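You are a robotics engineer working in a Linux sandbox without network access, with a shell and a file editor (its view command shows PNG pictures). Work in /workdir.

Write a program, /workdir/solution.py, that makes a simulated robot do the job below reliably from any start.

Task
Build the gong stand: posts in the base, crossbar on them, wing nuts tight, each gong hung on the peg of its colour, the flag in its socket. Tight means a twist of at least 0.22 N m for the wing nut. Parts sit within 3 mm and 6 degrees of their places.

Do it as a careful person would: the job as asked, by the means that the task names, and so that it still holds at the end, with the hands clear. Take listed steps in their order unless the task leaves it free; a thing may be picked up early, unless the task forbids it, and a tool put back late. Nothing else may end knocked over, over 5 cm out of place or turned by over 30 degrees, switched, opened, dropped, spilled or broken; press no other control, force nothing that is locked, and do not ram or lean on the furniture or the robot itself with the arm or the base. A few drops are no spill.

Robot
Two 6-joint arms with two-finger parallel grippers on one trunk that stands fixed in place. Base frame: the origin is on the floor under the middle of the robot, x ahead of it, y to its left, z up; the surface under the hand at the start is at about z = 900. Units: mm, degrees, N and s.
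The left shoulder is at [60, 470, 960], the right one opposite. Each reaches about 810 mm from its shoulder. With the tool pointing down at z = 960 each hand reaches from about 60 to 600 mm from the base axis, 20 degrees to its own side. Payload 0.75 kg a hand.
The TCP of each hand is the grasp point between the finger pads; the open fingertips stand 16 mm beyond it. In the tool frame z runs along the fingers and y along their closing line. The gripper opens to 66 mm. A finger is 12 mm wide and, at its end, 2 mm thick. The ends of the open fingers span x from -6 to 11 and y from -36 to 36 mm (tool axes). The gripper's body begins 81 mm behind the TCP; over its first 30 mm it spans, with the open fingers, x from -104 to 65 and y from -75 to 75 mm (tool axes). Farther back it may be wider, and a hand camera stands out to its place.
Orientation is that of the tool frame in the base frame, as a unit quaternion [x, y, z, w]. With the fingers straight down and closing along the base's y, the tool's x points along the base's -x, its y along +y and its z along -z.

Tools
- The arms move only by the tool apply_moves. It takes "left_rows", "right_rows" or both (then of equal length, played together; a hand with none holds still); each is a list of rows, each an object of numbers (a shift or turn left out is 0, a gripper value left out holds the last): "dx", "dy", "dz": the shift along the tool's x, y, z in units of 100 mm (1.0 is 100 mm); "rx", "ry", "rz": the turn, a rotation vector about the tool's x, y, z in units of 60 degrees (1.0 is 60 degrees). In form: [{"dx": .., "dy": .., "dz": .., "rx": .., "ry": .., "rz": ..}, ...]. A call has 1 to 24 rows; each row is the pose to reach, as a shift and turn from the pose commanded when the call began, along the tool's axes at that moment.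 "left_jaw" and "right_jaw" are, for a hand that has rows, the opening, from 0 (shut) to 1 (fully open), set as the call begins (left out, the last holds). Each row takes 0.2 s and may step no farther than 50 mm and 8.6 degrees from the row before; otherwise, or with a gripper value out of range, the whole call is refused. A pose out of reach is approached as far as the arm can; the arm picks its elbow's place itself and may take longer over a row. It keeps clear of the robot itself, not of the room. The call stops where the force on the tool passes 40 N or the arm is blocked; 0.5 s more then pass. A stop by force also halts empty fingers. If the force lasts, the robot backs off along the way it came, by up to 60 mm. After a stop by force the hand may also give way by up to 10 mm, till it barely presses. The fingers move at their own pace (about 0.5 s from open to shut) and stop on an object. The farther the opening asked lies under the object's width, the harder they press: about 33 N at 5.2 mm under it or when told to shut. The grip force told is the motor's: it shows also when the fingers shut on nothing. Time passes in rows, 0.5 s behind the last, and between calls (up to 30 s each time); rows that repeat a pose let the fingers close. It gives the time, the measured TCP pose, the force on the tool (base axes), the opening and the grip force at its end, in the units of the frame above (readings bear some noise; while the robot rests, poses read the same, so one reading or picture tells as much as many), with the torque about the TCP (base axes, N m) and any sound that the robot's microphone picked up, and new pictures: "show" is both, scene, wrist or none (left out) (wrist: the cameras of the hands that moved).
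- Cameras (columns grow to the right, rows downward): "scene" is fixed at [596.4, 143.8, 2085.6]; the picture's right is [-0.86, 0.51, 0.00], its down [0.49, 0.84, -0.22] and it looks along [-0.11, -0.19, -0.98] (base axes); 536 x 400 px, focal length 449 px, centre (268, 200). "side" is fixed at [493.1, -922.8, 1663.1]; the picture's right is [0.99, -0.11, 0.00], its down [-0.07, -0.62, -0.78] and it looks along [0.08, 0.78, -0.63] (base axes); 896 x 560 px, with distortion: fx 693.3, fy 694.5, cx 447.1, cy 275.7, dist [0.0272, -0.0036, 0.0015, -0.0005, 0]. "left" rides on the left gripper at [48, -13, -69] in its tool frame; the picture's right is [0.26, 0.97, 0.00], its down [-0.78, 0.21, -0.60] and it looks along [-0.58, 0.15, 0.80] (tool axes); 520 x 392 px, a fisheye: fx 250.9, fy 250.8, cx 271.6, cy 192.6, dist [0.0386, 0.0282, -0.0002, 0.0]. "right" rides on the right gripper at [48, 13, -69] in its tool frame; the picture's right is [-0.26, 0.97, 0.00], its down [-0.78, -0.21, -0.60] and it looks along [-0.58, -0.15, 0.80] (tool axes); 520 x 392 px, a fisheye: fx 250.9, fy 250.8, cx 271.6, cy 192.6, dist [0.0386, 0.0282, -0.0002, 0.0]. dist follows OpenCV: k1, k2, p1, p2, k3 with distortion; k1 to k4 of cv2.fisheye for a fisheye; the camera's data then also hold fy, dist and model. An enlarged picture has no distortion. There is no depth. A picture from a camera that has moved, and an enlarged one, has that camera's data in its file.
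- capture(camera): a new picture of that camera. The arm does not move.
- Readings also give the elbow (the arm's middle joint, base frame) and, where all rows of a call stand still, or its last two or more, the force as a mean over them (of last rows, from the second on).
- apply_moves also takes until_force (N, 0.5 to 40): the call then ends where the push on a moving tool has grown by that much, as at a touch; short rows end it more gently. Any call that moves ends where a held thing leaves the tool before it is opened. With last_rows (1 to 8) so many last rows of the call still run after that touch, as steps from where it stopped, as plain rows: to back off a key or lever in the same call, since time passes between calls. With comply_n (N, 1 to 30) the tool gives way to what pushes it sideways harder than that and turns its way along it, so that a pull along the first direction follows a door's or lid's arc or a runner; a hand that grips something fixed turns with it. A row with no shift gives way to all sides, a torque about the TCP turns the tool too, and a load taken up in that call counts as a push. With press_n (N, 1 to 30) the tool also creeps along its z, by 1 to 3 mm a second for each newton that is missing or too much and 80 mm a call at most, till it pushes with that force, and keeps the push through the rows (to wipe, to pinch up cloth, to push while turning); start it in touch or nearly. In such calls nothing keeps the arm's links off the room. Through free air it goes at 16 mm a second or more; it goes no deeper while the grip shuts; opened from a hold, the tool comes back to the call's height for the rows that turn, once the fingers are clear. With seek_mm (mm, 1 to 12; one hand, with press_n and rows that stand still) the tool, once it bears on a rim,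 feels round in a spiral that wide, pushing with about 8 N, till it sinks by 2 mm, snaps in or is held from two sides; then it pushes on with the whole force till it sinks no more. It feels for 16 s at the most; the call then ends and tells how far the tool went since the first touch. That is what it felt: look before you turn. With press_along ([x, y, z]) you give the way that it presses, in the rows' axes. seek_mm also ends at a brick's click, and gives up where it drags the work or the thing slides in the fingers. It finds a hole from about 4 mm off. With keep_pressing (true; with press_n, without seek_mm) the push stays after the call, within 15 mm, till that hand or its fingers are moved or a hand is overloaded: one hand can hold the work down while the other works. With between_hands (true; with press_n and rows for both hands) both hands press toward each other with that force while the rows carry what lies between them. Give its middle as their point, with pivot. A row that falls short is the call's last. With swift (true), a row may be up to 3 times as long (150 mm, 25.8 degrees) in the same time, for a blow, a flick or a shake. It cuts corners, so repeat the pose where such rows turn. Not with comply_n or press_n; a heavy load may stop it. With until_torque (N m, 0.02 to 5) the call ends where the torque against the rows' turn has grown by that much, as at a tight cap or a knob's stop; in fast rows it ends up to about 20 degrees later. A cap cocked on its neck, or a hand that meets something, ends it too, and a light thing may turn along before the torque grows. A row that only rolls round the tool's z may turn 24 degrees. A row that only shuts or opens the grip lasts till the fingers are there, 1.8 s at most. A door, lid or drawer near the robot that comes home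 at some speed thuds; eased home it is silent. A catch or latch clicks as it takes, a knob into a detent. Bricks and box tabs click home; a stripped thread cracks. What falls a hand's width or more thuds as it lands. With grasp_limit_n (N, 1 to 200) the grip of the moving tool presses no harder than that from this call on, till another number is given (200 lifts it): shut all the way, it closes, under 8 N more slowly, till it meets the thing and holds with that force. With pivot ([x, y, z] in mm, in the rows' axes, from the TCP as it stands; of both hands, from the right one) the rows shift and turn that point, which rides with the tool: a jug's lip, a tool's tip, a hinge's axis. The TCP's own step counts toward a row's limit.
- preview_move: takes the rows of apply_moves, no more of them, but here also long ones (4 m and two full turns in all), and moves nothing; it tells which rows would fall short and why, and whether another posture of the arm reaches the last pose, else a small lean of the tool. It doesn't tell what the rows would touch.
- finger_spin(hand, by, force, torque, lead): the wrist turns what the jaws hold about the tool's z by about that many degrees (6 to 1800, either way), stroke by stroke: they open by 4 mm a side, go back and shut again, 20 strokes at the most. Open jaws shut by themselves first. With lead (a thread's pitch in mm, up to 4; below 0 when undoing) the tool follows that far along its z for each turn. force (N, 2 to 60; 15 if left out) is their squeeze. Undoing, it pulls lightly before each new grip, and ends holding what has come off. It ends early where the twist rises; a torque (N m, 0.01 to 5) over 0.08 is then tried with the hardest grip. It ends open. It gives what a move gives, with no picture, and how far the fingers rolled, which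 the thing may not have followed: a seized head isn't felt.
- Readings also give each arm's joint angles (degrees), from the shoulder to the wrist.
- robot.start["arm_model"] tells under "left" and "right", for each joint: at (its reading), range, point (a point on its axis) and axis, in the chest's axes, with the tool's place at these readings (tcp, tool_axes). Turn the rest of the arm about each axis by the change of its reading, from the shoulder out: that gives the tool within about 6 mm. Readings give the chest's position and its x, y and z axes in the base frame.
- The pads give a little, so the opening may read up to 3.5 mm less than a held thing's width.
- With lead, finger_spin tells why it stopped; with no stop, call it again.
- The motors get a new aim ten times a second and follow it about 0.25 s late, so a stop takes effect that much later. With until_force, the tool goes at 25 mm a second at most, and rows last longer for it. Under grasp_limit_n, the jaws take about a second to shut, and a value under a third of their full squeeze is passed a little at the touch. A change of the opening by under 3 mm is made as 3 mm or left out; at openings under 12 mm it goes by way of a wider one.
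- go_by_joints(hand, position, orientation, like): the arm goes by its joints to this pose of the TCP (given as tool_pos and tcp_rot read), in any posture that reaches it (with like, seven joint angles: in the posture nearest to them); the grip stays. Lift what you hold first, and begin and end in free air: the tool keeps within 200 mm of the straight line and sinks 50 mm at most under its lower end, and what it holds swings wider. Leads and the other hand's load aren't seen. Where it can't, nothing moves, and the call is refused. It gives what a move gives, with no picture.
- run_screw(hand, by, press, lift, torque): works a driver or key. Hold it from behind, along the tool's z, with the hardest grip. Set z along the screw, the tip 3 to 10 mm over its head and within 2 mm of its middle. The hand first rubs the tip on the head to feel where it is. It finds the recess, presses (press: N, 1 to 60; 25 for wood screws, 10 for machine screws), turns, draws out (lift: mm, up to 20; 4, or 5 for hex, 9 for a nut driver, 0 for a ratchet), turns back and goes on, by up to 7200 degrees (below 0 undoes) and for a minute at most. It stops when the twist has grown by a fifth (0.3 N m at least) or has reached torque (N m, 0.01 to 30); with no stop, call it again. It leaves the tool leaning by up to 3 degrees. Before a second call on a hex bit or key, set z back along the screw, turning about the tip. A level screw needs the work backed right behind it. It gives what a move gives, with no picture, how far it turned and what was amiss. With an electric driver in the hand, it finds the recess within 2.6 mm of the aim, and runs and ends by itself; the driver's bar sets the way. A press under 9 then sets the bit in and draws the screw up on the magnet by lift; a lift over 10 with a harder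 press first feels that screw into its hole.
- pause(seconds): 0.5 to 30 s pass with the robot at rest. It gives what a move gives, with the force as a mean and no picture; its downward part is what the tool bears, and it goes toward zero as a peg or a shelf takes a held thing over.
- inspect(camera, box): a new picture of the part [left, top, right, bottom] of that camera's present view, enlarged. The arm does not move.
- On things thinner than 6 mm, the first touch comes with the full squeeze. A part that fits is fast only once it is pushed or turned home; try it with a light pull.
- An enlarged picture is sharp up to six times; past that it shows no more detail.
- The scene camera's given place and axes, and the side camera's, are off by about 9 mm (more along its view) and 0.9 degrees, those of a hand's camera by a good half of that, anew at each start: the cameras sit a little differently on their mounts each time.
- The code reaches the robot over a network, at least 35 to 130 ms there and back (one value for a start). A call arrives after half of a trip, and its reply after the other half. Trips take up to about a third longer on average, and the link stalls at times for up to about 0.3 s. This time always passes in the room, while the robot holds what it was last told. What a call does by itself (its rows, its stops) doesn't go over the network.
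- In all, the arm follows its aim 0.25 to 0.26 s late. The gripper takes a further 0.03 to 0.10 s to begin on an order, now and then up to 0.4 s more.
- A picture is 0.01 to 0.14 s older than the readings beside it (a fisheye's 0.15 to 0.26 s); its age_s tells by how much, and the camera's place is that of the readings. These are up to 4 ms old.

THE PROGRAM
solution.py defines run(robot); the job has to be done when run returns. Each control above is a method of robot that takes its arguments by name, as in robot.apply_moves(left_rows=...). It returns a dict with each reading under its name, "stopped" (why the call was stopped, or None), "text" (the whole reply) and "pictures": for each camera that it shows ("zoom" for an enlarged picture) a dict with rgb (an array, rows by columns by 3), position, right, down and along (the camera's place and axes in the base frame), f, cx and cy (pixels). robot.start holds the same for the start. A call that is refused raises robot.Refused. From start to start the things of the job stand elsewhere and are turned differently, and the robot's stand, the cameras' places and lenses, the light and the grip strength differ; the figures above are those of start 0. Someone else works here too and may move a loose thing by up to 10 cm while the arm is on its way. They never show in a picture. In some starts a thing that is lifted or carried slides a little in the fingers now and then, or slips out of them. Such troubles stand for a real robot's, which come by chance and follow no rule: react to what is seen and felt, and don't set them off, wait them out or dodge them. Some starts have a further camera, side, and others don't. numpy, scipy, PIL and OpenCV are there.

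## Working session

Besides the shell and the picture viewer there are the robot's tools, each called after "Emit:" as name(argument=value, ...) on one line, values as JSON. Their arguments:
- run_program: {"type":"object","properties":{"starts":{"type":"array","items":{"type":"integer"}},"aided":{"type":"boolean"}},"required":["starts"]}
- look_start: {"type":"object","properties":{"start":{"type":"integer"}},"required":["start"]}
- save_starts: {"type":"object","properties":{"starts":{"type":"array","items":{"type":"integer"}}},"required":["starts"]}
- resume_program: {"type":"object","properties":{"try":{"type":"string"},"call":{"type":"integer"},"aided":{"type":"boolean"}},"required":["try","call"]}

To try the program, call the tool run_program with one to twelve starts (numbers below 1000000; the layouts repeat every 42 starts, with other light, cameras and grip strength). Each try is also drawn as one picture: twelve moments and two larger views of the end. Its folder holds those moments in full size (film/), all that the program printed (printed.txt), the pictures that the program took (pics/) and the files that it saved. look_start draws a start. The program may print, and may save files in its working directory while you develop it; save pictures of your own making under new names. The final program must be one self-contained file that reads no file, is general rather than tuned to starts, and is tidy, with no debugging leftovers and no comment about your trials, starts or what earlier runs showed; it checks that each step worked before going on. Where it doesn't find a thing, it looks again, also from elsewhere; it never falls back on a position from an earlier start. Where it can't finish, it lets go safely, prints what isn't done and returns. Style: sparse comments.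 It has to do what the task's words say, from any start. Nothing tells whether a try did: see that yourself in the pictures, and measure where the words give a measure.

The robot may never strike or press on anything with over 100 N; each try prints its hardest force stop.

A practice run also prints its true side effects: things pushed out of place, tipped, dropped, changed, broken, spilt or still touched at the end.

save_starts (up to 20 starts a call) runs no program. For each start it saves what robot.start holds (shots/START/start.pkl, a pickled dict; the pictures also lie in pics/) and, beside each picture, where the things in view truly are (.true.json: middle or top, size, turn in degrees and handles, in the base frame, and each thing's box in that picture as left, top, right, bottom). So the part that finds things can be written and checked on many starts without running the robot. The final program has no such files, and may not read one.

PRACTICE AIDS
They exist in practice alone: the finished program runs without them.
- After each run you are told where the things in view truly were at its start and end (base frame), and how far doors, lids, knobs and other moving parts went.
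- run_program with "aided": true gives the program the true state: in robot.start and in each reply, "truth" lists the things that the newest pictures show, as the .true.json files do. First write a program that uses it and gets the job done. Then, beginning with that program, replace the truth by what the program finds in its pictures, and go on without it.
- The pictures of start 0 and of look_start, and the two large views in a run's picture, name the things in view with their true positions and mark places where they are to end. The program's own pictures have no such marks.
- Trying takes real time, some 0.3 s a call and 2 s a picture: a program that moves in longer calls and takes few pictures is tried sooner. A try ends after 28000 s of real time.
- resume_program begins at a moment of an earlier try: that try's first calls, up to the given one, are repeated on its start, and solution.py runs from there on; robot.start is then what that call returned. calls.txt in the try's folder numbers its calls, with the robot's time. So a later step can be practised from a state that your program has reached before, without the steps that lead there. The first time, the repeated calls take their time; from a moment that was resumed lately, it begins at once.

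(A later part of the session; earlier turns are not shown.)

```bash
cd /workdir/src; cat s50_scene.py s55_survey.py
```

```text
# ---------------------------------------------------------------- the robot's room and its cameras

def solid_shape(boxes):
    s = Shape()
    for T, half in boxes:
        s.solid(at(T, box_points(*zip(-half, half))))
    return s


HAND_SHAPE, FOREARM_SHAPE = solid_shape(HAND), solid_shape(FOREARM)
OWN_HAND_SHAPE = solid_shape(HAND[:4])


class World:
    def __init__(self, robot):
        self.robot, self.beliefs = robot, Beliefs()
        self.left, self.right = self.arms = Arm(self, "left"), Arm(self, "right")
        self.whole = {name: View(picture) for name, picture in robot.start["pictures"].items()}
        self.cameras = {"scene": Frame(self.beliefs, self.whole["scene"].told, (7, 7, 12, .6, .6, .6)),
                        "left": self.left.camera, "right": self.right.camera}
        self.table, self.clutter, self.things, self.rim, self.pegs, self.tight = 900.0, [], [], None, {}, []
        post, nut = post_kind(), nut_kind()
        self.base, self.bar, self.flag = (self.add(*row) for row in (
            ("base", base_kind()), ("crossbar", bar_kind()), ("flag", flag_kind())))
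        self.gong_holder = self.add("gong holder", holder_kind(180, 130, 16))
        self.post_holder = self.add("post holder", holder_kind(150, 45, 24))
        self.posts, self.nuts = [self.add("post", post) for _ in "ab"], [self.add("wing nut", nut) for _ in "ab"]
        self.gongs = {colour: self.add(colour + " gong", gong_kind(colour)) for colour in COLOURS}

    def add(self, name, kind):
        self.things.append(Thing(self.beliefs, name, kind))
        return self.things[-1]

    def other(self, arm):
        return self.right if arm is self.left else self.left

    def act(self, control, **arguments):
        try:
            reply = getattr(self.robot, control)(**arguments)
        except self.robot.Refused as why:
            raise Trouble("%s was refused: %s" % (control, why))
        for arm in self.arms:
            arm.take_readings(reply)
        return reply

    def lay(self, thing):
        """Takes in that a thing lies on the bench, unless something else is near enough to prop it up."""
        W, centre = thing.W, thing.centre
        props = self.fixed_boxes([other for other in self.things if other.rides_on(thing)])[1 + len(self.clutter):]
        rest = max(thing.kind.rests, key=lambda T: T[2, :3] @ W[2, :3])
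        spot = flat_pose(*centre[:2], self.table, yaw_of(W[:3, 0]))
        if thing.kind.grips and thing.kind.cloud.gaps(spot @ rest, props)[0] < 1.5:
            return False
        self.beliefs.tell(Marker(thing, inv(rest)), None, spot,
                          (99, 99, .5, 3, 14, 99) if thing.kind.rolls else (99, 99, .1, .05, .05, 99))
        return True

    def inland(self, points):
        """How far points lie from the bench's edge."""
        return -(points[..., :2] @ self.rim[:, :2].T + self.rim[:, 2]).max(-1)

    def jostle(self):
        """After a touch the stand may have shifted, and what isn't tight yet may have wobbled."""
        self.base.loosen((.4, .4, 0, 0, 0, .15))
        play = .2 if len(self.tight) == 2 else 1
        for post in self.posts:
            if post.mounted:
                post.loosen(play * np.array([.1, .1, .1, .5, .3, .3]))
        if self.bar.mounted:
            self.bar.loosen(play * np.array([.7, 1.2, .2, 1.5, .1, .3]))
            for post, x in zip(self.posts, (-SPAN, SPAN)):
                self.beliefs.tell(Marker(self.bar, pose((x, 0, 0))), post,
                                  pose(at(post.W, SHOULDER * Z), self.bar.W[:3, :3]), (.6, .6, 1, 99, 99, 99))

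    def fixed_boxes(self, without=()):
        """The table, the arms' feet, the clutter and all things that are in no hand."""
        boxes = [box((-500, 1500), (-1500, 1500), (self.table - 500, self.table))] + self.clutter
        boxes += [box((-90, 90), (-90, 90), (-100, 50), arm.stand) for arm in self.arms]
        for thing in self.things:
            if thing.found and thing not in without and not any(thing is arm.held for arm in self.arms):
                boxes += thing.boxes
        return boxes

    def boxes(self, arm, without=()):
        other = self.other(arm)
        boxes = self.fixed_boxes(without) + other.boxes()
        return boxes + other.held.boxes if other.held and other.held not in (arm.held, *without) else boxes

    def screens(self, camera, without=()):
        """All that may hide something from a camera."""
        placed = [(thing.kind.shape, thing.W) for thing in self.things if thing.found and thing not in without]
        for arm in self.arms:
            tool, forearm = arm.poses(arm.q)
            if arm.tool not in without:
                placed += fingers_at(tool, arm.width)
            placed += [(OWN_HAND_SHAPE, tool)] if camera == arm.name else [(HAND_SHAPE, tool), (FOREARM_SHAPE, forearm)]
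        return placed

    def blank(self, camera):
        """The camera's whole view as it stands now, to project with."""
        view = copy.copy(self.whole[camera])
        view.T = self.cameras[camera].W
        return view

    def picture(self, camera, points=None, margin=10.0):
        """A new picture, enlarged round the points; None where they are out of sight."""
        view = self.blank(camera)
        if points is None:
            return View(self.robot.capture(camera=camera)["pictures"][camera], view.T)
        uv = view.pixels(points)
        seen = view.inside(uv) & ((points - view.T[:3, 3]) @ view.T[:3, 2] > 20)
        if not seen.any():
            return None
        size = np.array([view.width, view.height])
        shape = np.ones(2) if view.dist is not None else size / size[0]
        half = (np.ptp(uv[seen], axis=0) / 2 + margin * view.scale(points[seen].mean(0))) / shape
        if view.dist is not None and half.max() > 150:
            return self.picture(camera)
        half = np.clip(half.max(), size[0] / 12, (size / shape).min() / 2 - 1) * shape
        middle = np.clip((uv[seen].min(0) + uv[seen].max(0)) / 2, half, size - half - 1)
        reply = self.robot.inspect(camera=camera, box=np.r_[middle - half, middle + half].round(1).tolist())
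        return View(reply["pictures"]["zoom"], view.T)

    def observe(self, view, camera, thing, *fellows, slack=(1.0, 1.0), least=.45):
        """Fits a thing in a picture and learns from it: True, False where it isn't there, None if out of sight."""
        eye, hand = self.cameras[camera], next((arm for arm in self.arms if arm.tool is thing), None)
        view.T, others = eye.W, self.screens(camera, (thing, *fellows))
        placed = fingers_at(hand.W, hand.width) if hand else [(t.kind.shape, t.W) for t in (thing, *fellows)]
        line = Outline(view, placed, others, 0 * Z)
        if line.weight.sum() < 16:
            return None
        pivot = line.points.mean(0)
        extra = np.repeat(slack, 3)
        fit = Fit(view, placed, 1.5 * self.beliefs.spread(thing, eye, pivot) + np.diag(extra ** 2), pivot, others)
        self.note(view, camera, thing, placed, others, fit)
        # Few edges, or edges found far off, may well be chance.
        if fit.quality < least + 1.5 / line.weight.sum() + .005 * fit.d @ fit.prior @ fit.d:
            return False if line.weight.sum() > 24 else None
        rows, values = fit.measurement(view)
        noise = np.eye(len(rows)) + bool(fellows) * (rows * extra ** 2) @ rows.T
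        if not self.beliefs.learn(thing, eye, pivot, rows, values, noise, 25):
            thing.loosen(6 * [.3] if hand else 1.5 * extra, pose(pivot))
            for arm in self.arms:
                if eye.rides_on(arm.tool) != thing.rides_on(arm.tool):
                    arm.tool.loosen(extra * np.repeat((1.5, .4), 3))
            return self.beliefs.learn(thing, eye, pivot, rows, values, noise, 40)
        return True

    def note(self, *_):
        pass

    def look(self, camera, things, points=None, margin=10.0, **how):
        if points is None:
            points = np.vstack([at(thing.W, thing.kind.points) for thing in things])
        view = self.picture(camera, points, margin)
        return [view and self.observe(view, camera, thing, **how) for thing in things]

    def sight(self, thing, cameras):
        """Whether one of the cameras finds a thing near where it is believed, searching ever wider."""
        for slack in ((1, 1), (3, 4), (6, 8)):
            if any([self.look(camera, [thing], margin=10 + slack[0], slack=slack)[0] for camera in cameras]):
                return True
        return False

    def report(self, *_):
        pass
# ---------------------------------------------------------------- finding things from above

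AREA = (150, 820), (-660, 600)


def top_view(world, camera):
    """The bench at a pixel to the millimetre, pieced together from enlarged pictures and turned to look straight down."""
    (x0, x1), (y0, y1) = AREA
    whole = world.picture(camera)
    x, y = np.meshgrid(np.arange(x0, x1), np.arange(y1, y0, -1))
    ground = np.dstack([x, y, np.full(x.shape, world.table)])
    uv = whole.pixels(ground)
    coarse, known = whole.sample(uv), whole.inside(uv, 0)
    total, weights = .01 * coarse, np.full(x.shape + (1,), .01, np.float32)
    size = np.array([whole.width, whole.height])
    tile = size * np.clip(whole.scale(ground.mean((0, 1))) * .85, 1 / 6, 1)
    low, high = uv[known].min(0), uv[known].max(0)
    corners = [np.linspace(a, max(a, b - t), int((b - a) / (.93 * t)) + 1) for a, b, t in zip(low, high, tile)]
    for corner in itertools.product(*corners) if camera == "scene" else ():
        corner = np.minimum(corner, size - tile - 1)
        if ((uv > corner) & (uv < corner + tile)).all(-1)[:, 50:-70].sum() < 2000:
            continue
        reply = world.robot.inspect(camera=camera, box=np.r_[corner, corner + tile].round(1).tolist())
        view = View(reply["pictures"]["zoom"], whole.T)
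        spot = view.pixels(ground)
        weight = np.clip(np.minimum(spot, (view.width, view.height) - spot - 1).min(-1), 0, 30)[..., None]
        fine, shown = view.sample(spot, view.rgb.astype(np.float32)), weight[..., 0] > 0
        total += weight * fine * np.median((coarse[shown] + 1) / (fine[shown] + 1), 0)
        weights += weight
    eye = whole.T[:3, 3]
    return View(dict(rgb=np.clip(total / weights, 1, 255) * known[..., None], f=eye[2] - world.table, position=eye,
                     cx=eye[0] - x0 + .5, cy=y1 - eye[1] + .5, right=X, down=-Y, along=-Z))


def disc(width):
    return cv2.getStructuringElement(cv2.MORPH_ELLIPSE, (width, width))


def painted(size, hulls):
    mask = np.zeros(size, np.uint8)
    for uv in hulls:
        cv2.fillConvexPoly(mask, cv2.convexHull(np.clip(uv, -5000, 5000).round().astype(np.int32)), 1)
    return mask


def strips(mask, step=8):
    """Rectangles (left, right, top, bottom) that cover a mask, closely on its left side."""
    found = []
    for top in range(0, len(mask), step):
        ends = np.flatnonzero(np.diff(np.r_[0, mask[top:top + step].any(0), 0]))
        for left, right in ends.reshape(-1, 2):
            rows = top + np.flatnonzero(mask[top:top + step, left:right].any(1))
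            old = next((r for r in found if r[3] == rows[0] and abs(r[4] - left) < 3 and abs(r[1] - right) < 40), None)
            if old:
                old[:4] = min(old[0], left), max(old[1], right), old[2], rows[-1] + 1
            else:
                found.append([left, right, rows[0], rows[-1] + 1, left])
    return [r[:4] for r in found]


class Survey:
    """What stands out from the bench's own colour in a view from above."""

    def __init__(self, world, camera="scene"):
        self.world, self.camera, self.picture = world, camera, top_view(world, camera)
        self.mount = inv(world.cameras[camera].W) @ self.picture.T
        image = self.picture.image + 1
        steep = np.linalg.norm([cv2.Sobel(np.log(image + 20), cv2.CV_32F, *d, scale=1 / 8) for d in ((1, 0), (0, 1))],
                               axis=0).max(2)
        grey = image.mean(2)
        plain = (cv2.blur(steep, (7, 7)) < .008) & (grey > .75 * np.percentile(grey[grey > 1.5], 90))
        v, u = np.indices(grey.shape, np.float32) / 500
        terms = np.dstack([u ** i * v ** j for i in range(3) for j in range(3 - i)])
        ratio = image / np.median(image[plain], 0)
        for slack in (.15, .1, .06):
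            bare = plain & (np.abs(ratio - 1).max(2) < slack)
            few = bare[::5, ::5]
            ratio = image / np.maximum(terms @ np.linalg.lstsq(terms[::5, ::5][few], image[::5, ::5][few], None)[0], 30)
        self.ratio, self.steep, level = ratio, steep, ratio.mean(2)
        bare = cv2.morphologyEx(bare.astype(np.uint8), cv2.MORPH_OPEN, np.ones((21, 21)))
        self.bench = painted(grey.shape, [np.argwhere(bare)[:, ::-1]]) if bare.any() else bare
        self.paints = {"odd": self.oddness(ratio), "dark": (.65 - ratio.max(2)) / .15,
                       "wood": (ratio[..., 0] - ratio[..., 2]) / level / .2 - 1}

    def oddness(self, ratio):
        level = ratio.mean(2)
        return np.max([np.abs(level - 1) / .2 - .9, np.ptp(ratio, axis=2) / level / .07 - .7, self.steep / .03 - .5], 0)

    @property
    def view(self):
        self.picture.T = self.world.cameras[self.camera].W @ self.mount
        return self.picture

    def ground(self, uv, height=0.0):
        """The spot on the bench under what a pixel shows at that height."""
        view, table = self.view, self.world.table
        eye, ray = view.T[:3, 3], view.T[:3, :3] @ np.r_[(uv - view.centre) / view.focal, 1]
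        return np.r_[(eye + ray * (table + height - eye[2]) / ray[2])[:2], table]

    def covered(self, placed):
        return painted(self.bench.shape, [self.view.pixels(at(T, hull)) for shape, T in placed for hull in shape.hulls])

    def likeness(self, thing, others):
        """How much each pixel looks like the thing, on the bench or on the base or a holder; a little where unknown."""
        world = self.world
        like = np.where(cv2.dilate(self.covered(others), disc(5)) >= self.bench, .25, self.paints[thing.kind.paint])
        for low in (world.base, world.gong_holder, world.post_holder) if thing.kind.grips else ():
            above = cv2.dilate(self.covered([row for row in others if row[0] is not low.kind.shape]), disc(5))
            top = cv2.erode(self.covered([(low.kind.shape, low.W)]), disc(9)) > above
            if low.found and top.any():
                like[top] = self.oddness(self.ratio / np.median(self.ratio[top], 0))[top] - .5
        return np.clip(like, 0, 1).astype(np.float32)

    def patches(self, thing, others, last):
        """Spots where the thing's silhouette matches, the likeliest first, each with the resting poses that do so."""
        kind = thing.kind
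        cell, step = int(np.clip(kind.size / 60, 2, 4)), int(np.clip(900 / kind.size, 3, 15))
        like = cv2.resize(self.likeness(thing, others), None, fx=1 / cell, fy=1 / cell, interpolation=cv2.INTER_AREA)
        poses, half = [pose(R=rot(Z, a)) @ rest for rest in kind.rests for a in range(0, 360, step)], kind.size / 2 + 16
        scores = []
        for T in poses:
            body = painted(2 * [2 * int(half / cell) + 1],
                           [at(T, hull)[:, :2] * (1, -1) / cell + int(half / cell) for hull in kind.shape.hulls])
            rim = cv2.dilate(body, disc(2 * (13 // cell) + 1)) - cv2.dilate(body, disc(2 * (4 // cell) + 1))
            score = cv2.filter2D(like, -1, body / body.sum() - rim / rim.sum(), borderType=cv2.BORDER_REPLICATE)
            scores.append(score.astype(np.float16))
        scores = np.array(scores)
        best, found = scores.max(0).astype(np.float32), []
        for v, u in np.argwhere((best >= cv2.dilate(best, disc(19))) & (best > max(.2, .4 * best.max()))):
            near = scores[:, max(v - 2, 0):v + 3, max(u - 2, 0):u + 3].reshape(len(poses), -1).max(1)
            spot = self.ground((np.array([u, v]) + .5) * cell - .5, 6)
            cluttered = any(box_distance(at(inv(T), spot), size) < 1 for T, size in self.world.clutter)
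            rank = best[v, u] - .25 * cluttered - (0 if last is None else norm((spot - last)[:2]) / 1500)
            found.append((-rank, [(near[k], shifted(poses[k], spot)) for k in np.argsort(-near)[:int(3000 / kind.size) + 10]]))
        return [rows for _, rows in sorted(found, key=COST)[:8 if kind.size < 150 else 4]], step

    def guesses(self, thing, body, others, last):
        """Poses of the thing with the quality of their edges' fit, the best first."""
        (patches, step), kind, found = self.patches(thing, others, last), thing.kind, []
        shifts = box_points(*2 * [range(-10, 11, 2)], [0], [0], [0], [-step / 3, 0, step / 3])
        props = self.world.fixed_boxes()[1 + len(self.world.clutter):]
        for rows in patches:
            marked = []
            for score, W in rows:
                pivot, eye = at(W, kind.centre), self.view.T[:3, 3]
                if kind.grips:
                    raised = [shifted(W, up * (eye - pivot) / (eye - pivot)[2]) for up in (0, 8, 16, 24)]
                    W = raised[np.argmax(kind.cloud.gaps(raised, props) > -3.5)]
                line = Outline(self.view, [(shape, W @ T) for shape, T in body], others, pivot)
                if line.weight.sum() > 14:
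                    marks = line.scores(shifts, 2)
                    marked.append((-marks.max() - score / 3, twist(shifts[marks.argmax()], pivot) @ W))
            distinct = []
            for _, W in sorted(marked, key=COST):
                if len(distinct) < 3 and all(np.abs(untwist(W @ inv(V), V[:3, 3])).max() > 12 for V in distinct):
                    distinct.append(W)
            for W in distinct:
                pivot, tilt = at(W, kind.centre), 6 if kind.grips else 1
                fit = Fit(self.view, [(shape, W @ T) for shape, T in body], np.diag([3, 3, 6, tilt, tilt, 4]) ** 2, pivot, others)
                found.append((fit.quality - 1.5 / max(fit.support, 1), twist(fit.d, pivot) @ W))
        return sorted(found, key=COST, reverse=True)

    def find(self, thing, last=None):
        """Looks for a thing with all that rides on it, and believes it where a closer picture agrees."""
        world, before = self.world, thing.W
        riders = [other for other in world.things if other.found and other.rides_on(thing) and other is not thing]
        body = [(other.kind.shape, inv(before) @ other.W) for other in [thing] + riders]
        for other in [thing] + riders:
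            other.found = False
        guesses = self.guesses(thing, body, world.screens(self.camera), last)
        for rider in riders:
            rider.found = True
        twins = [other for other in world.things if other.found and other.kind is thing.kind]
        for quality, W in guesses[:4]:
            centre, tilt = at(W, thing.kind.centre), 10 if thing.kind.grips else 1
            if quality < .3 or any(norm(centre - twin.centre) < 14 for twin in twins):
                continue
            if not thing.kind.grips and W[:3, 0] @ before[:3, 0] < 0:
                W = W @ pose(R=rot(Z, 180))
            thing.put(W, (2, 2, 6, tilt, tilt, 2), world.cameras[self.camera], pose(centre))
            thing.attach(None)
            world.lay(thing)
            if world.look(self.camera, [thing])[0]:
                world.clutter = [b for b in world.clutter if b[1][:2].max() > 35 or thing.kind.cloud.gaps(thing.W, [b])[0] > 3]
                thing.found = True
                return True
        thing.T, thing.parent = before, None
        return False

    def match_colours(self, patches):
        """The colour of each of six patches, given as solids, no colour twice."""
        seen = [self.ratio[painted(self.bench.shape, [self.view.pixels(points)]) > 0] for points in patches]
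        hues = unit(TINTS)
        misses = [np.percentile(np.linalg.norm(unit(pixels)[:, None] - hues, axis=2), 20, axis=0) for pixels in seen]
        return [COLOURS[k] for k in linear_sum_assignment(np.square(misses))[1]]

    def outline(self):
        rim = cv2.convexHull(cv2.findNonZero(self.bench))[:, 0]
        return half_spaces(np.array([self.ground(uv)[:2] for uv in rim]))

    def clutter(self):
        """Boxes round all else on the bench, in storeys that stay within its silhouette; what is broad may be tall."""
        world, view = self.world, self.view
        own, bench = cv2.dilate(self.covered(world.screens(self.camera)), disc(25)), cv2.erode(self.bench, disc(9))
        odd = ((self.paints["odd"] > .6) & (own == 0) & (bench > 0)).astype(np.uint8)
        odd = cv2.morphologyEx(cv2.morphologyEx(odd, cv2.MORPH_CLOSE, disc(9)), cv2.MORPH_OPEN, disc(5))
        broad, maybe = cv2.dilate(cv2.morphologyEx(odd, cv2.MORPH_OPEN, disc(91)), disc(9)), odd | own | 1 - bench
        boxes, floors = [], (0, 25, 62, 110, 170)
        for low, high in zip(floors, floors[1:]):
            zoom = view.focal[0] / (view.focal[0] - low)
            lift = np.c_[zoom * np.eye(2), (1 - zoom) * view.centre]
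            odd = odd & cv2.warpAffine(maybe, lift, odd.shape[::-1], flags=cv2.WARP_INVERSE_MAP, borderValue=1)
            for left, right, top, bottom in strips(odd if high < 100 else cv2.dilate(odd & broad, disc(int(high / 9)))):
                a, b = self.ground((left, bottom)), self.ground((right, top))
                boxes.append(box((a[0], b[0]), (a[1], b[1]), (world.table, world.table + high)))
        return boxes
```

```bash
cd /workdir/src; cat s60_handle.py
```

```text
# ---------------------------------------------------------------- looking, picking and passing

Hold = collections.namedtuple("Hold", "cost arm grip q W")


def joint_cost(a, b):
    return np.abs(a - b) @ (1, 1, 1, .5, .5, .3) / 100


def park(arm):
    q = np.array([25.0 * arm.side, -14, 96, 0, 95, 0])
    if np.abs(arm.q - q).max() > 4:
        arm.travel(q)


def go(arm, q):
    """Travels there; the other arm makes room if it has to."""
    other = arm.world.other(arm)
    if not other.held and arm.gaps(q, other.boxes(), arm.width, arm.load())[0] < 14:
        park(other)
    try:
        arm.travel(q)
    except NoWay:
        if other.held:
            raise
        park(other)
        arm.travel(q)


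def vantage(arm, points, distances, cost_of, keep_off=(), count=4000):
    """A posture from which the arm's camera sees the points; cost_of rates ways from them to the camera and joints."""
    world, point = arm.world, points.mean(0)
    ways = unit(RNG.normal(size=(count, 3)) + unit(arm.stand[:3, 3] + 400 * Z - point))
    sight = unit(np.array([-.2, .06 * arm.side, 1]) + RNG.normal(size=(count, 3)) * .08)
    spin = RNG.normal(size=(count, 3))
    bases = [np.stack([z, unit(np.cross(z, y)), unit(np.cross(z, np.cross(z, y)))], -1)
             for z, y in ((-ways, spin), (sight, Y))]
    W = np.tile(np.eye(4), (count, 1, 1))
    W[:, :3, :3] = bases[0] @ bases[1].swapaxes(1, 2)
    eyes = point + ways * RNG.uniform(*distances, (count, 1))
    W[:, :3, 3] = eyes - W[:, :3, :3] @ arm.camera.T[:3, 3]
    both, margin = arm.solve(W)
    k, branch = np.nonzero((margin > 3) & (W[:, 0, 3, None] > 190))
    q = both[k, branch]
    cost = cost_of(ways[k], q) + joint_cost(q, arm.q)
    boxes, screens = world.boxes(arm) + list(keep_off), world.screens(arm.name)
    screens = [(shape, T) for shape, T in screens if norm(T[:3, 3] - arm.W[:3, 3]) > 40]
    order = np.argsort(cost)[:300]
    best, least = None, np.inf
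    for i in order[arm.gaps(q[order], boxes, arm.width, arm.load()) > 14][:25]:
        hidden = np.any([shape.hides(at(inv(T), eyes[k[i]]), at(inv(T), points), -1) for shape, T in screens], 0)
        if cost[i] + 10 * hidden.mean() < least:
            best, least = q[i], cost[i] + 10 * hidden.mean()
    if best is None:
        raise NoWay("no place for the %s camera" % arm.name)
    return best


def calibrate(arm, marks):
    """Learns how the camera sits and how the joints' zeros are off; tells whether the pictures then agree."""
    world, shots = arm.world, []
    still = world.base, world.bar, world.gong_holder, world.post_holder
    for mark in marks:
        def cost_of(ways, q):
            fresh = [np.linalg.norm((q - seen) * (1, 1, 1, 1, 1, .4), axis=1) for seen, _, _ in shots]
            return 30 * np.maximum(.6 - ways[:, 2], 0) - np.min(fresh + [np.full(len(q), 100)], 0) / 20

        go(arm, vantage(arm, mark[None], (200, 300) if shots else (260, 340), cost_of))
        view = world.picture(arm.name)
        shots.append((arm.q, arm.reply, view))
        world.observe(view, arm.name, *still, slack=(3, 1), least=.37)
        for thing in still:
            world.observe(view, arm.name, thing, least=.55)
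    # Only the fingers stay dark through all the pictures.
    fingers, brightest = copy.copy(view), np.max([view.image for _, _, view in shots], 0)
    fingers.maps, fingers.image = {}, np.maximum(brightest, .5 * np.median(brightest))
    fingers.rgb = fingers.image.astype(np.uint8)
    if not world.observe(fingers, arm.name, arm.tool, slack=(3, .1), least=.7):
        return False
    agreeing = 0
    for _, reply, view in shots:
        arm.take_readings(reply)
        verdicts = [world.observe(view, arm.name, thing, least=.55) for thing in still]
        agreeing += verdicts.count(True) >= max(1, verdicts.count(False))
        view.maps.clear()
    return agreeing >= len(shots) - 1


def reaches(arm, tools, way, back=40):
    """The arm's joints at tool poses, backed off from them and moved along the way; and how awkward that is."""
    moved = tools.copy()
    moved[..., :3, 3] += way
    both, margin = arm.solve(np.stack([tools, backed(tools, back), moved], -3))
    margin, both = np.minimum(margin.min(-2), 40 - np.ptp(both, axis=-3).max(-1)), both.swapaxes(-2, -3)
    cost = 12 / (1 + np.abs(margin) / 4) + joint_cost(both[..., 0, :], arm.q) / 2
    return both, np.where(margin > 0, cost, np.inf)


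def holds(arm, poses, way, grips, boxes, play, suits=lambda W: 0):
    """The grips with which an arm can have a thing at one of the poses, move it along the way, and come or go empty."""
    if not grips:
        return []
    tools = np.array(poses) @ np.array([grip.T for grip in grips])[:, None]
    both, costs = reaches(arm, tools, way)
    both = both.reshape(len(grips), -1, 3, 6)
    blind = 8 * np.maximum(-tools[..., :3, 0] @ unit(way), 0)
    costs = (costs + (blind + [suits(W) for W in poses])[..., None]).reshape(len(grips), -1)
    widths, found = np.array([grip.width for grip in grips]), {}
    for rank, choice in enumerate(costs.argsort(1).T[:16]):
        wanted = np.isfinite(costs[np.arange(len(grips)), choice]) & [rank < 3 or k not in found for k in range(len(grips))]
        for width in set(widths[wanted]):
            i = np.flatnonzero(wanted & (widths == width))
            gap = np.full(len(i), np.inf)
            for mix, room in (((1, 0, 0), play), ((.7, .3, 0), play), ((0, 1, 0), play), ((0, 0, 1), 0)):
                free = gap > .5
                gap[free] = np.minimum(gap[free], arm.gaps(mix @ both[i[free], choice[i[free]]], boxes, width + room))
            for k, g in zip(i[gap > .5], gap[gap > .5]):
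                hold = Hold(costs[k, choice[k]] + 14 / (1 + g) + grips[k].cost, arm, grips[k], both[k, choice[k], 0],
                            poses[choice[k] // 2])
                found[k] = min(hold, found.get(k, hold), key=COST)
    return sorted(found.values(), key=COST)


def can_share(kind, a, b):
    """Whether two hands can hold a thing at once, the second coming in and the first going off."""
    if a.T[:3, 2] @ b.T[:3, 2] > .3:
        return False
    return (hand_cloud(round(b.width + PLAY)).gaps([backed(b.T, d) for d in (0, 20, 45)],
                                                   placed_boxes(hand_boxes(a.width), a.T)).min() > 1.5
            and hand_cloud(round(a.width + PLAY)).gaps([backed(a.T, d) for d in (0, 20, 45)],
                                                       placed_boxes(hand_boxes(b.width), b.T)).min() > 1.5)


def meeting(thing, giver, given, taker, taken, boxes, count=600):
    """Joints of both arms for passing a thing low over the bench, or None."""
    world = giver.world
    across = unit(given.T[:3, 2] - taken.T[:3, 2])
    R = (Rotation.from_rotvec(RNG.normal(size=(count, 3)) * .45).as_matrix() @ frame(-giver.side * Y, X)
         @ turns(2, RNG.uniform(0, 360, count)) @ frame(across, RNG.normal(size=3)).T)
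    spot = world.base.centre + RNG.uniform((-170, -130, 60), (10, 130, 290), (count, 3))
    W = np.tile(np.eye(4), (count, 1, 1))
    W[:, :3, :3], W[:, :3, 3] = R, spot - R @ thing.kind.centre
    cost, joints = (spot[:, 2] - world.table) / 60 + np.maximum(80 - world.inland(spot), 0) / 15, []
    for arm, grip in ((giver, given), (taker, taken)):
        both, costs = reaches(arm, W @ grip.T, 5 * Z, 60)
        cost = cost + costs.min(1)
        joints.append(both[np.arange(count), costs.argmin(1)])
    for order in np.array_split(np.argsort(cost)[:np.isfinite(cost).sum()], 6):
        order = order[thing.kind.cloud.gaps(W[order], boxes) > 14]
        for arm, grip, q in ((giver, given, joints[0]), (taker, taken, joints[1])):
            for k in (0, 1):
                order = order[arm.gaps(q[order, k], boxes, grip.width + PLAY) > 12]
        if len(order):
            return joints[0][order[0], 0], joints[1][order[0], 0]
    return None


def free_spots(world, thing, boxes, count=2500):
    """Poses in which a thing could lie on the bench, and how cramped it is there."""
    spots = RNG.uniform((230, -330, world.table + 2), (world.base.centre[0] + 60, 330, world.table + 2), (count, 3))
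    poses = np.tile(np.eye(4), (count, 1, 1))
    poses[:, :3, :3], poses[:, :3, 3] = turns(2, RNG.uniform(0, 360, count)), spots
    poses = poses @ thing.kind.rests[0]
    room = np.min([box_distance(at(inv(T), spots), half) for T, half in boxes[1:]] + [world.inland(spots) - 15], 0)
    good = np.flatnonzero(room > 12)
    good = good[thing.kind.cloud.gaps(poses[good], boxes[1:]) > 8]
    return poses[good], np.maximum(60 - room[good], 0) / 3


def relay(world, thing, starts, ends, boxes):
    """A first hold, and one to lay the thing down so that it can be taken up in a grip that ends the job."""
    poses, cramped = free_spots(world, thing, boxes)
    groups, total = [], cramped
    for group in (starts, ends):
        group = [h for h in group if len(poses) and
                 hand_cloud(round(h.grip.width + PLAY)).gaps(poses[0] @ h.grip.T, boxes[:1])[0] > 2][:24]
        if not group:
            return None
        total = total + np.min([h.cost + reaches(h.arm, poses @ h.grip.T, 30 * Z)[1].min(1) for h in group], 0)
        groups.append(group)
    options = []
    for k in np.argsort(total)[:min(40, np.isfinite(total).sum())]:
        downs, ups = ([(h.cost + there.cost, h, there) for arm in world.arms for there in
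                       holds(arm, [poses[k]], 30 * Z, [h.grip for h in group if h.arm is arm], boxes, PLAY)
                       for h in group if h.arm is arm and h.grip is there.grip] for group in groups)
        options += [(cost + min(map(COST, ups)) + cramped[k], a, b) for cost, a, b in downs if ups]
        if len(options) > 8:
            break
    return min(options, key=COST)[1:] if options else None


def plan(world, thing, goals, way, lift, suits):
    """The hold of a thing where it is now, and the next: at a goal, in the other hand or on a free spot."""
    boxes, kind = world.fixed_boxes([thing]), thing.kind
    holder = next((arm for arm in world.arms if arm.held is thing), None)
    if holder:
        starts = [Hold(0.0, holder, Grip(inv(thing.W) @ holder.W, holder.grip.width), holder.q, thing.W)]
    else:
        starts = sorted((h for arm in world.arms for h in holds(arm, [thing.W], lift, kind.grips, boxes, PLAY)), key=COST)
    ends = sorted((h for arm in world.arms for h in
                   holds(arm, goals, way, kind.grips + [h.grip for h in starts if arm is holder], boxes, 6, suits)), key=COST)
    chains = [(a.cost + b.cost - a.grip.cost, a, b) for a in starts for b in ends if a.arm is b.arm and a.grip is b.grip]
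    passable = kind.size > 50
    chains += [(a.cost + b.cost + 25, a, b) for a in starts for b in ends
               if passable and a.arm is not b.arm and a.grip.T[:3, 2] @ b.grip.T[:3, 2] < .3]
    for _, a, b in sorted(chains, key=COST)[:1500]:
        if a.arm is b.arm or can_share(kind, a.grip, b.grip) and meeting(thing, a.arm, a.grip, b.arm, b.grip, boxes):
            return a, b
    for a, b in sorted(itertools.product(starts[:8], ends[:8]), key=lambda pair: pair[0].cost + pair[1].cost):
        helper = world.other(a.arm)
        for grip in kind.grips if a.arm is b.arm and passable else ():
            if (grip.cost < 10 and can_share(kind, a.grip, grip) and can_share(kind, grip, b.grip)
                    and meeting(thing, a.arm, a.grip, helper, grip, boxes)
                    and meeting(thing, helper, grip, b.arm, b.grip, boxes)):
                return a, Hold(0.0, helper, grip, None, None)
    found = relay(world, thing, starts, ends, boxes)
    if not found:
        raise Trouble("no grip brings the %s to its place" % thing.name)
    return found


def close_on(arm, thing, grip):
    """Comes the last way in, shuts the fingers and checks that the thing is between them."""
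    world = arm.world
    arm.line(backed(thing.W @ grip.T, 22))
    arm.settle(backed(thing.W @ grip.T, 22), 1.5)
    if world.look(arm.name, [thing])[0] is False:
        arm.line(backed(arm.W, 30))
        raise Lost(thing)
    W = thing.W @ grip.T
    arm.line(W, 6)
    arm.settle(W, .9, tries=4)
    if grip.skims and hand_cloud(round(arm.width)).gaps(W, world.fixed_boxes([thing]))[0] < 2.5:
        arm.line(shifted(W, -1.5 * Z), touching=True)
    arm.set_jaw(0)
    if not -grip.yields < arm.width - grip.width < 2.5:
        arm.set_jaw(grip.width + PLAY)
        arm.line(backed(arm.W, 40))
        raise Lost(thing)
    arm.grip = grip._replace(width=arm.width)


def reach_for(hold, thing):
    arm, grip = hold.arm, hold.grip
    arm.set_jaw(grip.width + PLAY)
    go(arm, arm.nearest(backed(thing.W @ grip.T, 40), hold.q))
    if not any(arm.world.look(arm.name, [thing], slack=(2, 3))):
        raise Lost(thing)
    close_on(arm, thing, grip)


def take_over(arm, thing):
    """From now on the thing rides in this hand, centred between its pads."""
    pinch = arm.W @ pose((4.5, 0, 10))
    thing.attach(arm.tool)
    thing.loosen((.4, 1, .4, 2, 1.5, 2), pinch)
    rest = arm.W @ inv(arm.grip.T)
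    arm.world.beliefs.tell(Marker(thing, inv(rest) @ pinch), arm.tool, pinch, (9, .3, 9, 2.5, 30, 2.5))
    arm.held, thing.mounted = thing, False


def pick(hold, thing, lift):
    arm, support = hold.arm, thing.parent
    reach_for(hold, thing)
    take_over(arm, thing)
    arm.line(shifted(arm.W, lift), 6, touching=True)
    if support:
        support.loosen((1, 1, 0, 0, 0, .7))
    check_held(arm)


def check_held(arm):
    """Measures anew how the thing sits in the fingers, as it may have slid."""
    world, thing = arm.world, arm.held
    for slide in (1.5, 4, 8):
        thing.loosen(slide * np.array([1, .05, 1, .3, 2, .3]), arm.W @ pose((4.5, 0, 10)))
        if world.look(arm.name, [thing])[0] is not False:
            return
    if not world.look("scene", [thing])[0]:
        raise Slipped(arm)


def let_go(arm, clear=45):
    thing, arm.held = arm.held, None
    if thing.parent is arm.tool:
        thing.attach(None)
    arm.set_jaw(arm.width + 10)
    arm.line(backed(arm.W, clear))


def put_down(hold):
    arm = hold.arm
    thing, world = arm.held, arm.world
    go(arm, arm.nearest(shifted(hold.W, 30 * Z) @ inv(thing.W) @ arm.W, hold.q))
    check_held(arm)
    W = hold.W @ inv(thing.W) @ arm.W
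    arm.line(W, 6)
    arm.settle(W, 1.2, tries=3)
    let_go(arm)
    thing.loosen((2, 2, 2, 4, 4, 4), pose(thing.centre))
    world.lay(thing)
    if not world.look(arm.name, [thing])[0]:
        raise Lost(thing)


def pass_to(taker, grip, thing):
    world = taker.world
    giver = world.other(taker)
    given = giver.grip._replace(T=inv(thing.W) @ giver.W)
    joints = meeting(thing, giver, given, taker, grip, world.fixed_boxes(), 3000)
    if not joints:
        raise Trouble("no room to pass the %s" % thing.name)
    if taker.gaps(taker.q, giver.boxes(joints[0]), taker.width)[0] < 14:
        park(taker)
    go(giver, joints[0])
    check_held(giver)
    taker.set_jaw(grip.width + PLAY)
    taker.travel(taker.nearest(backed(thing.W @ grip.T, 60), joints[1]))
    world.look(taker.name, [thing], slack=(2, 2))
    try:
        close_on(taker, thing, grip)
    except Lost:
        raise Trouble("the %s hand missed the %s" % (taker.name, thing.name))
    take_over(taker, thing)
    let_go(giver, 55)
    check_held(taker)


def bring(world, thing, goals, way, lift, suits=lambda W: 0):
    """Gets a thing into a hand that can put it at one of the goals; returns that hold."""
    if not thing.found:
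        raise Lost(thing)
    for _ in range(7):
        now, then = plan(world, thing, goals, way, lift, suits)
        if now.arm.held is not thing:
            pick(now, thing, lift)
        elif then.arm is not now.arm:
            pass_to(then.arm, then.grip, thing)
        elif any(then.W is goal for goal in goals):
            return then
        else:
            put_down(then)
    raise Trouble("the %s can't be brought to its place" % thing.name)
```

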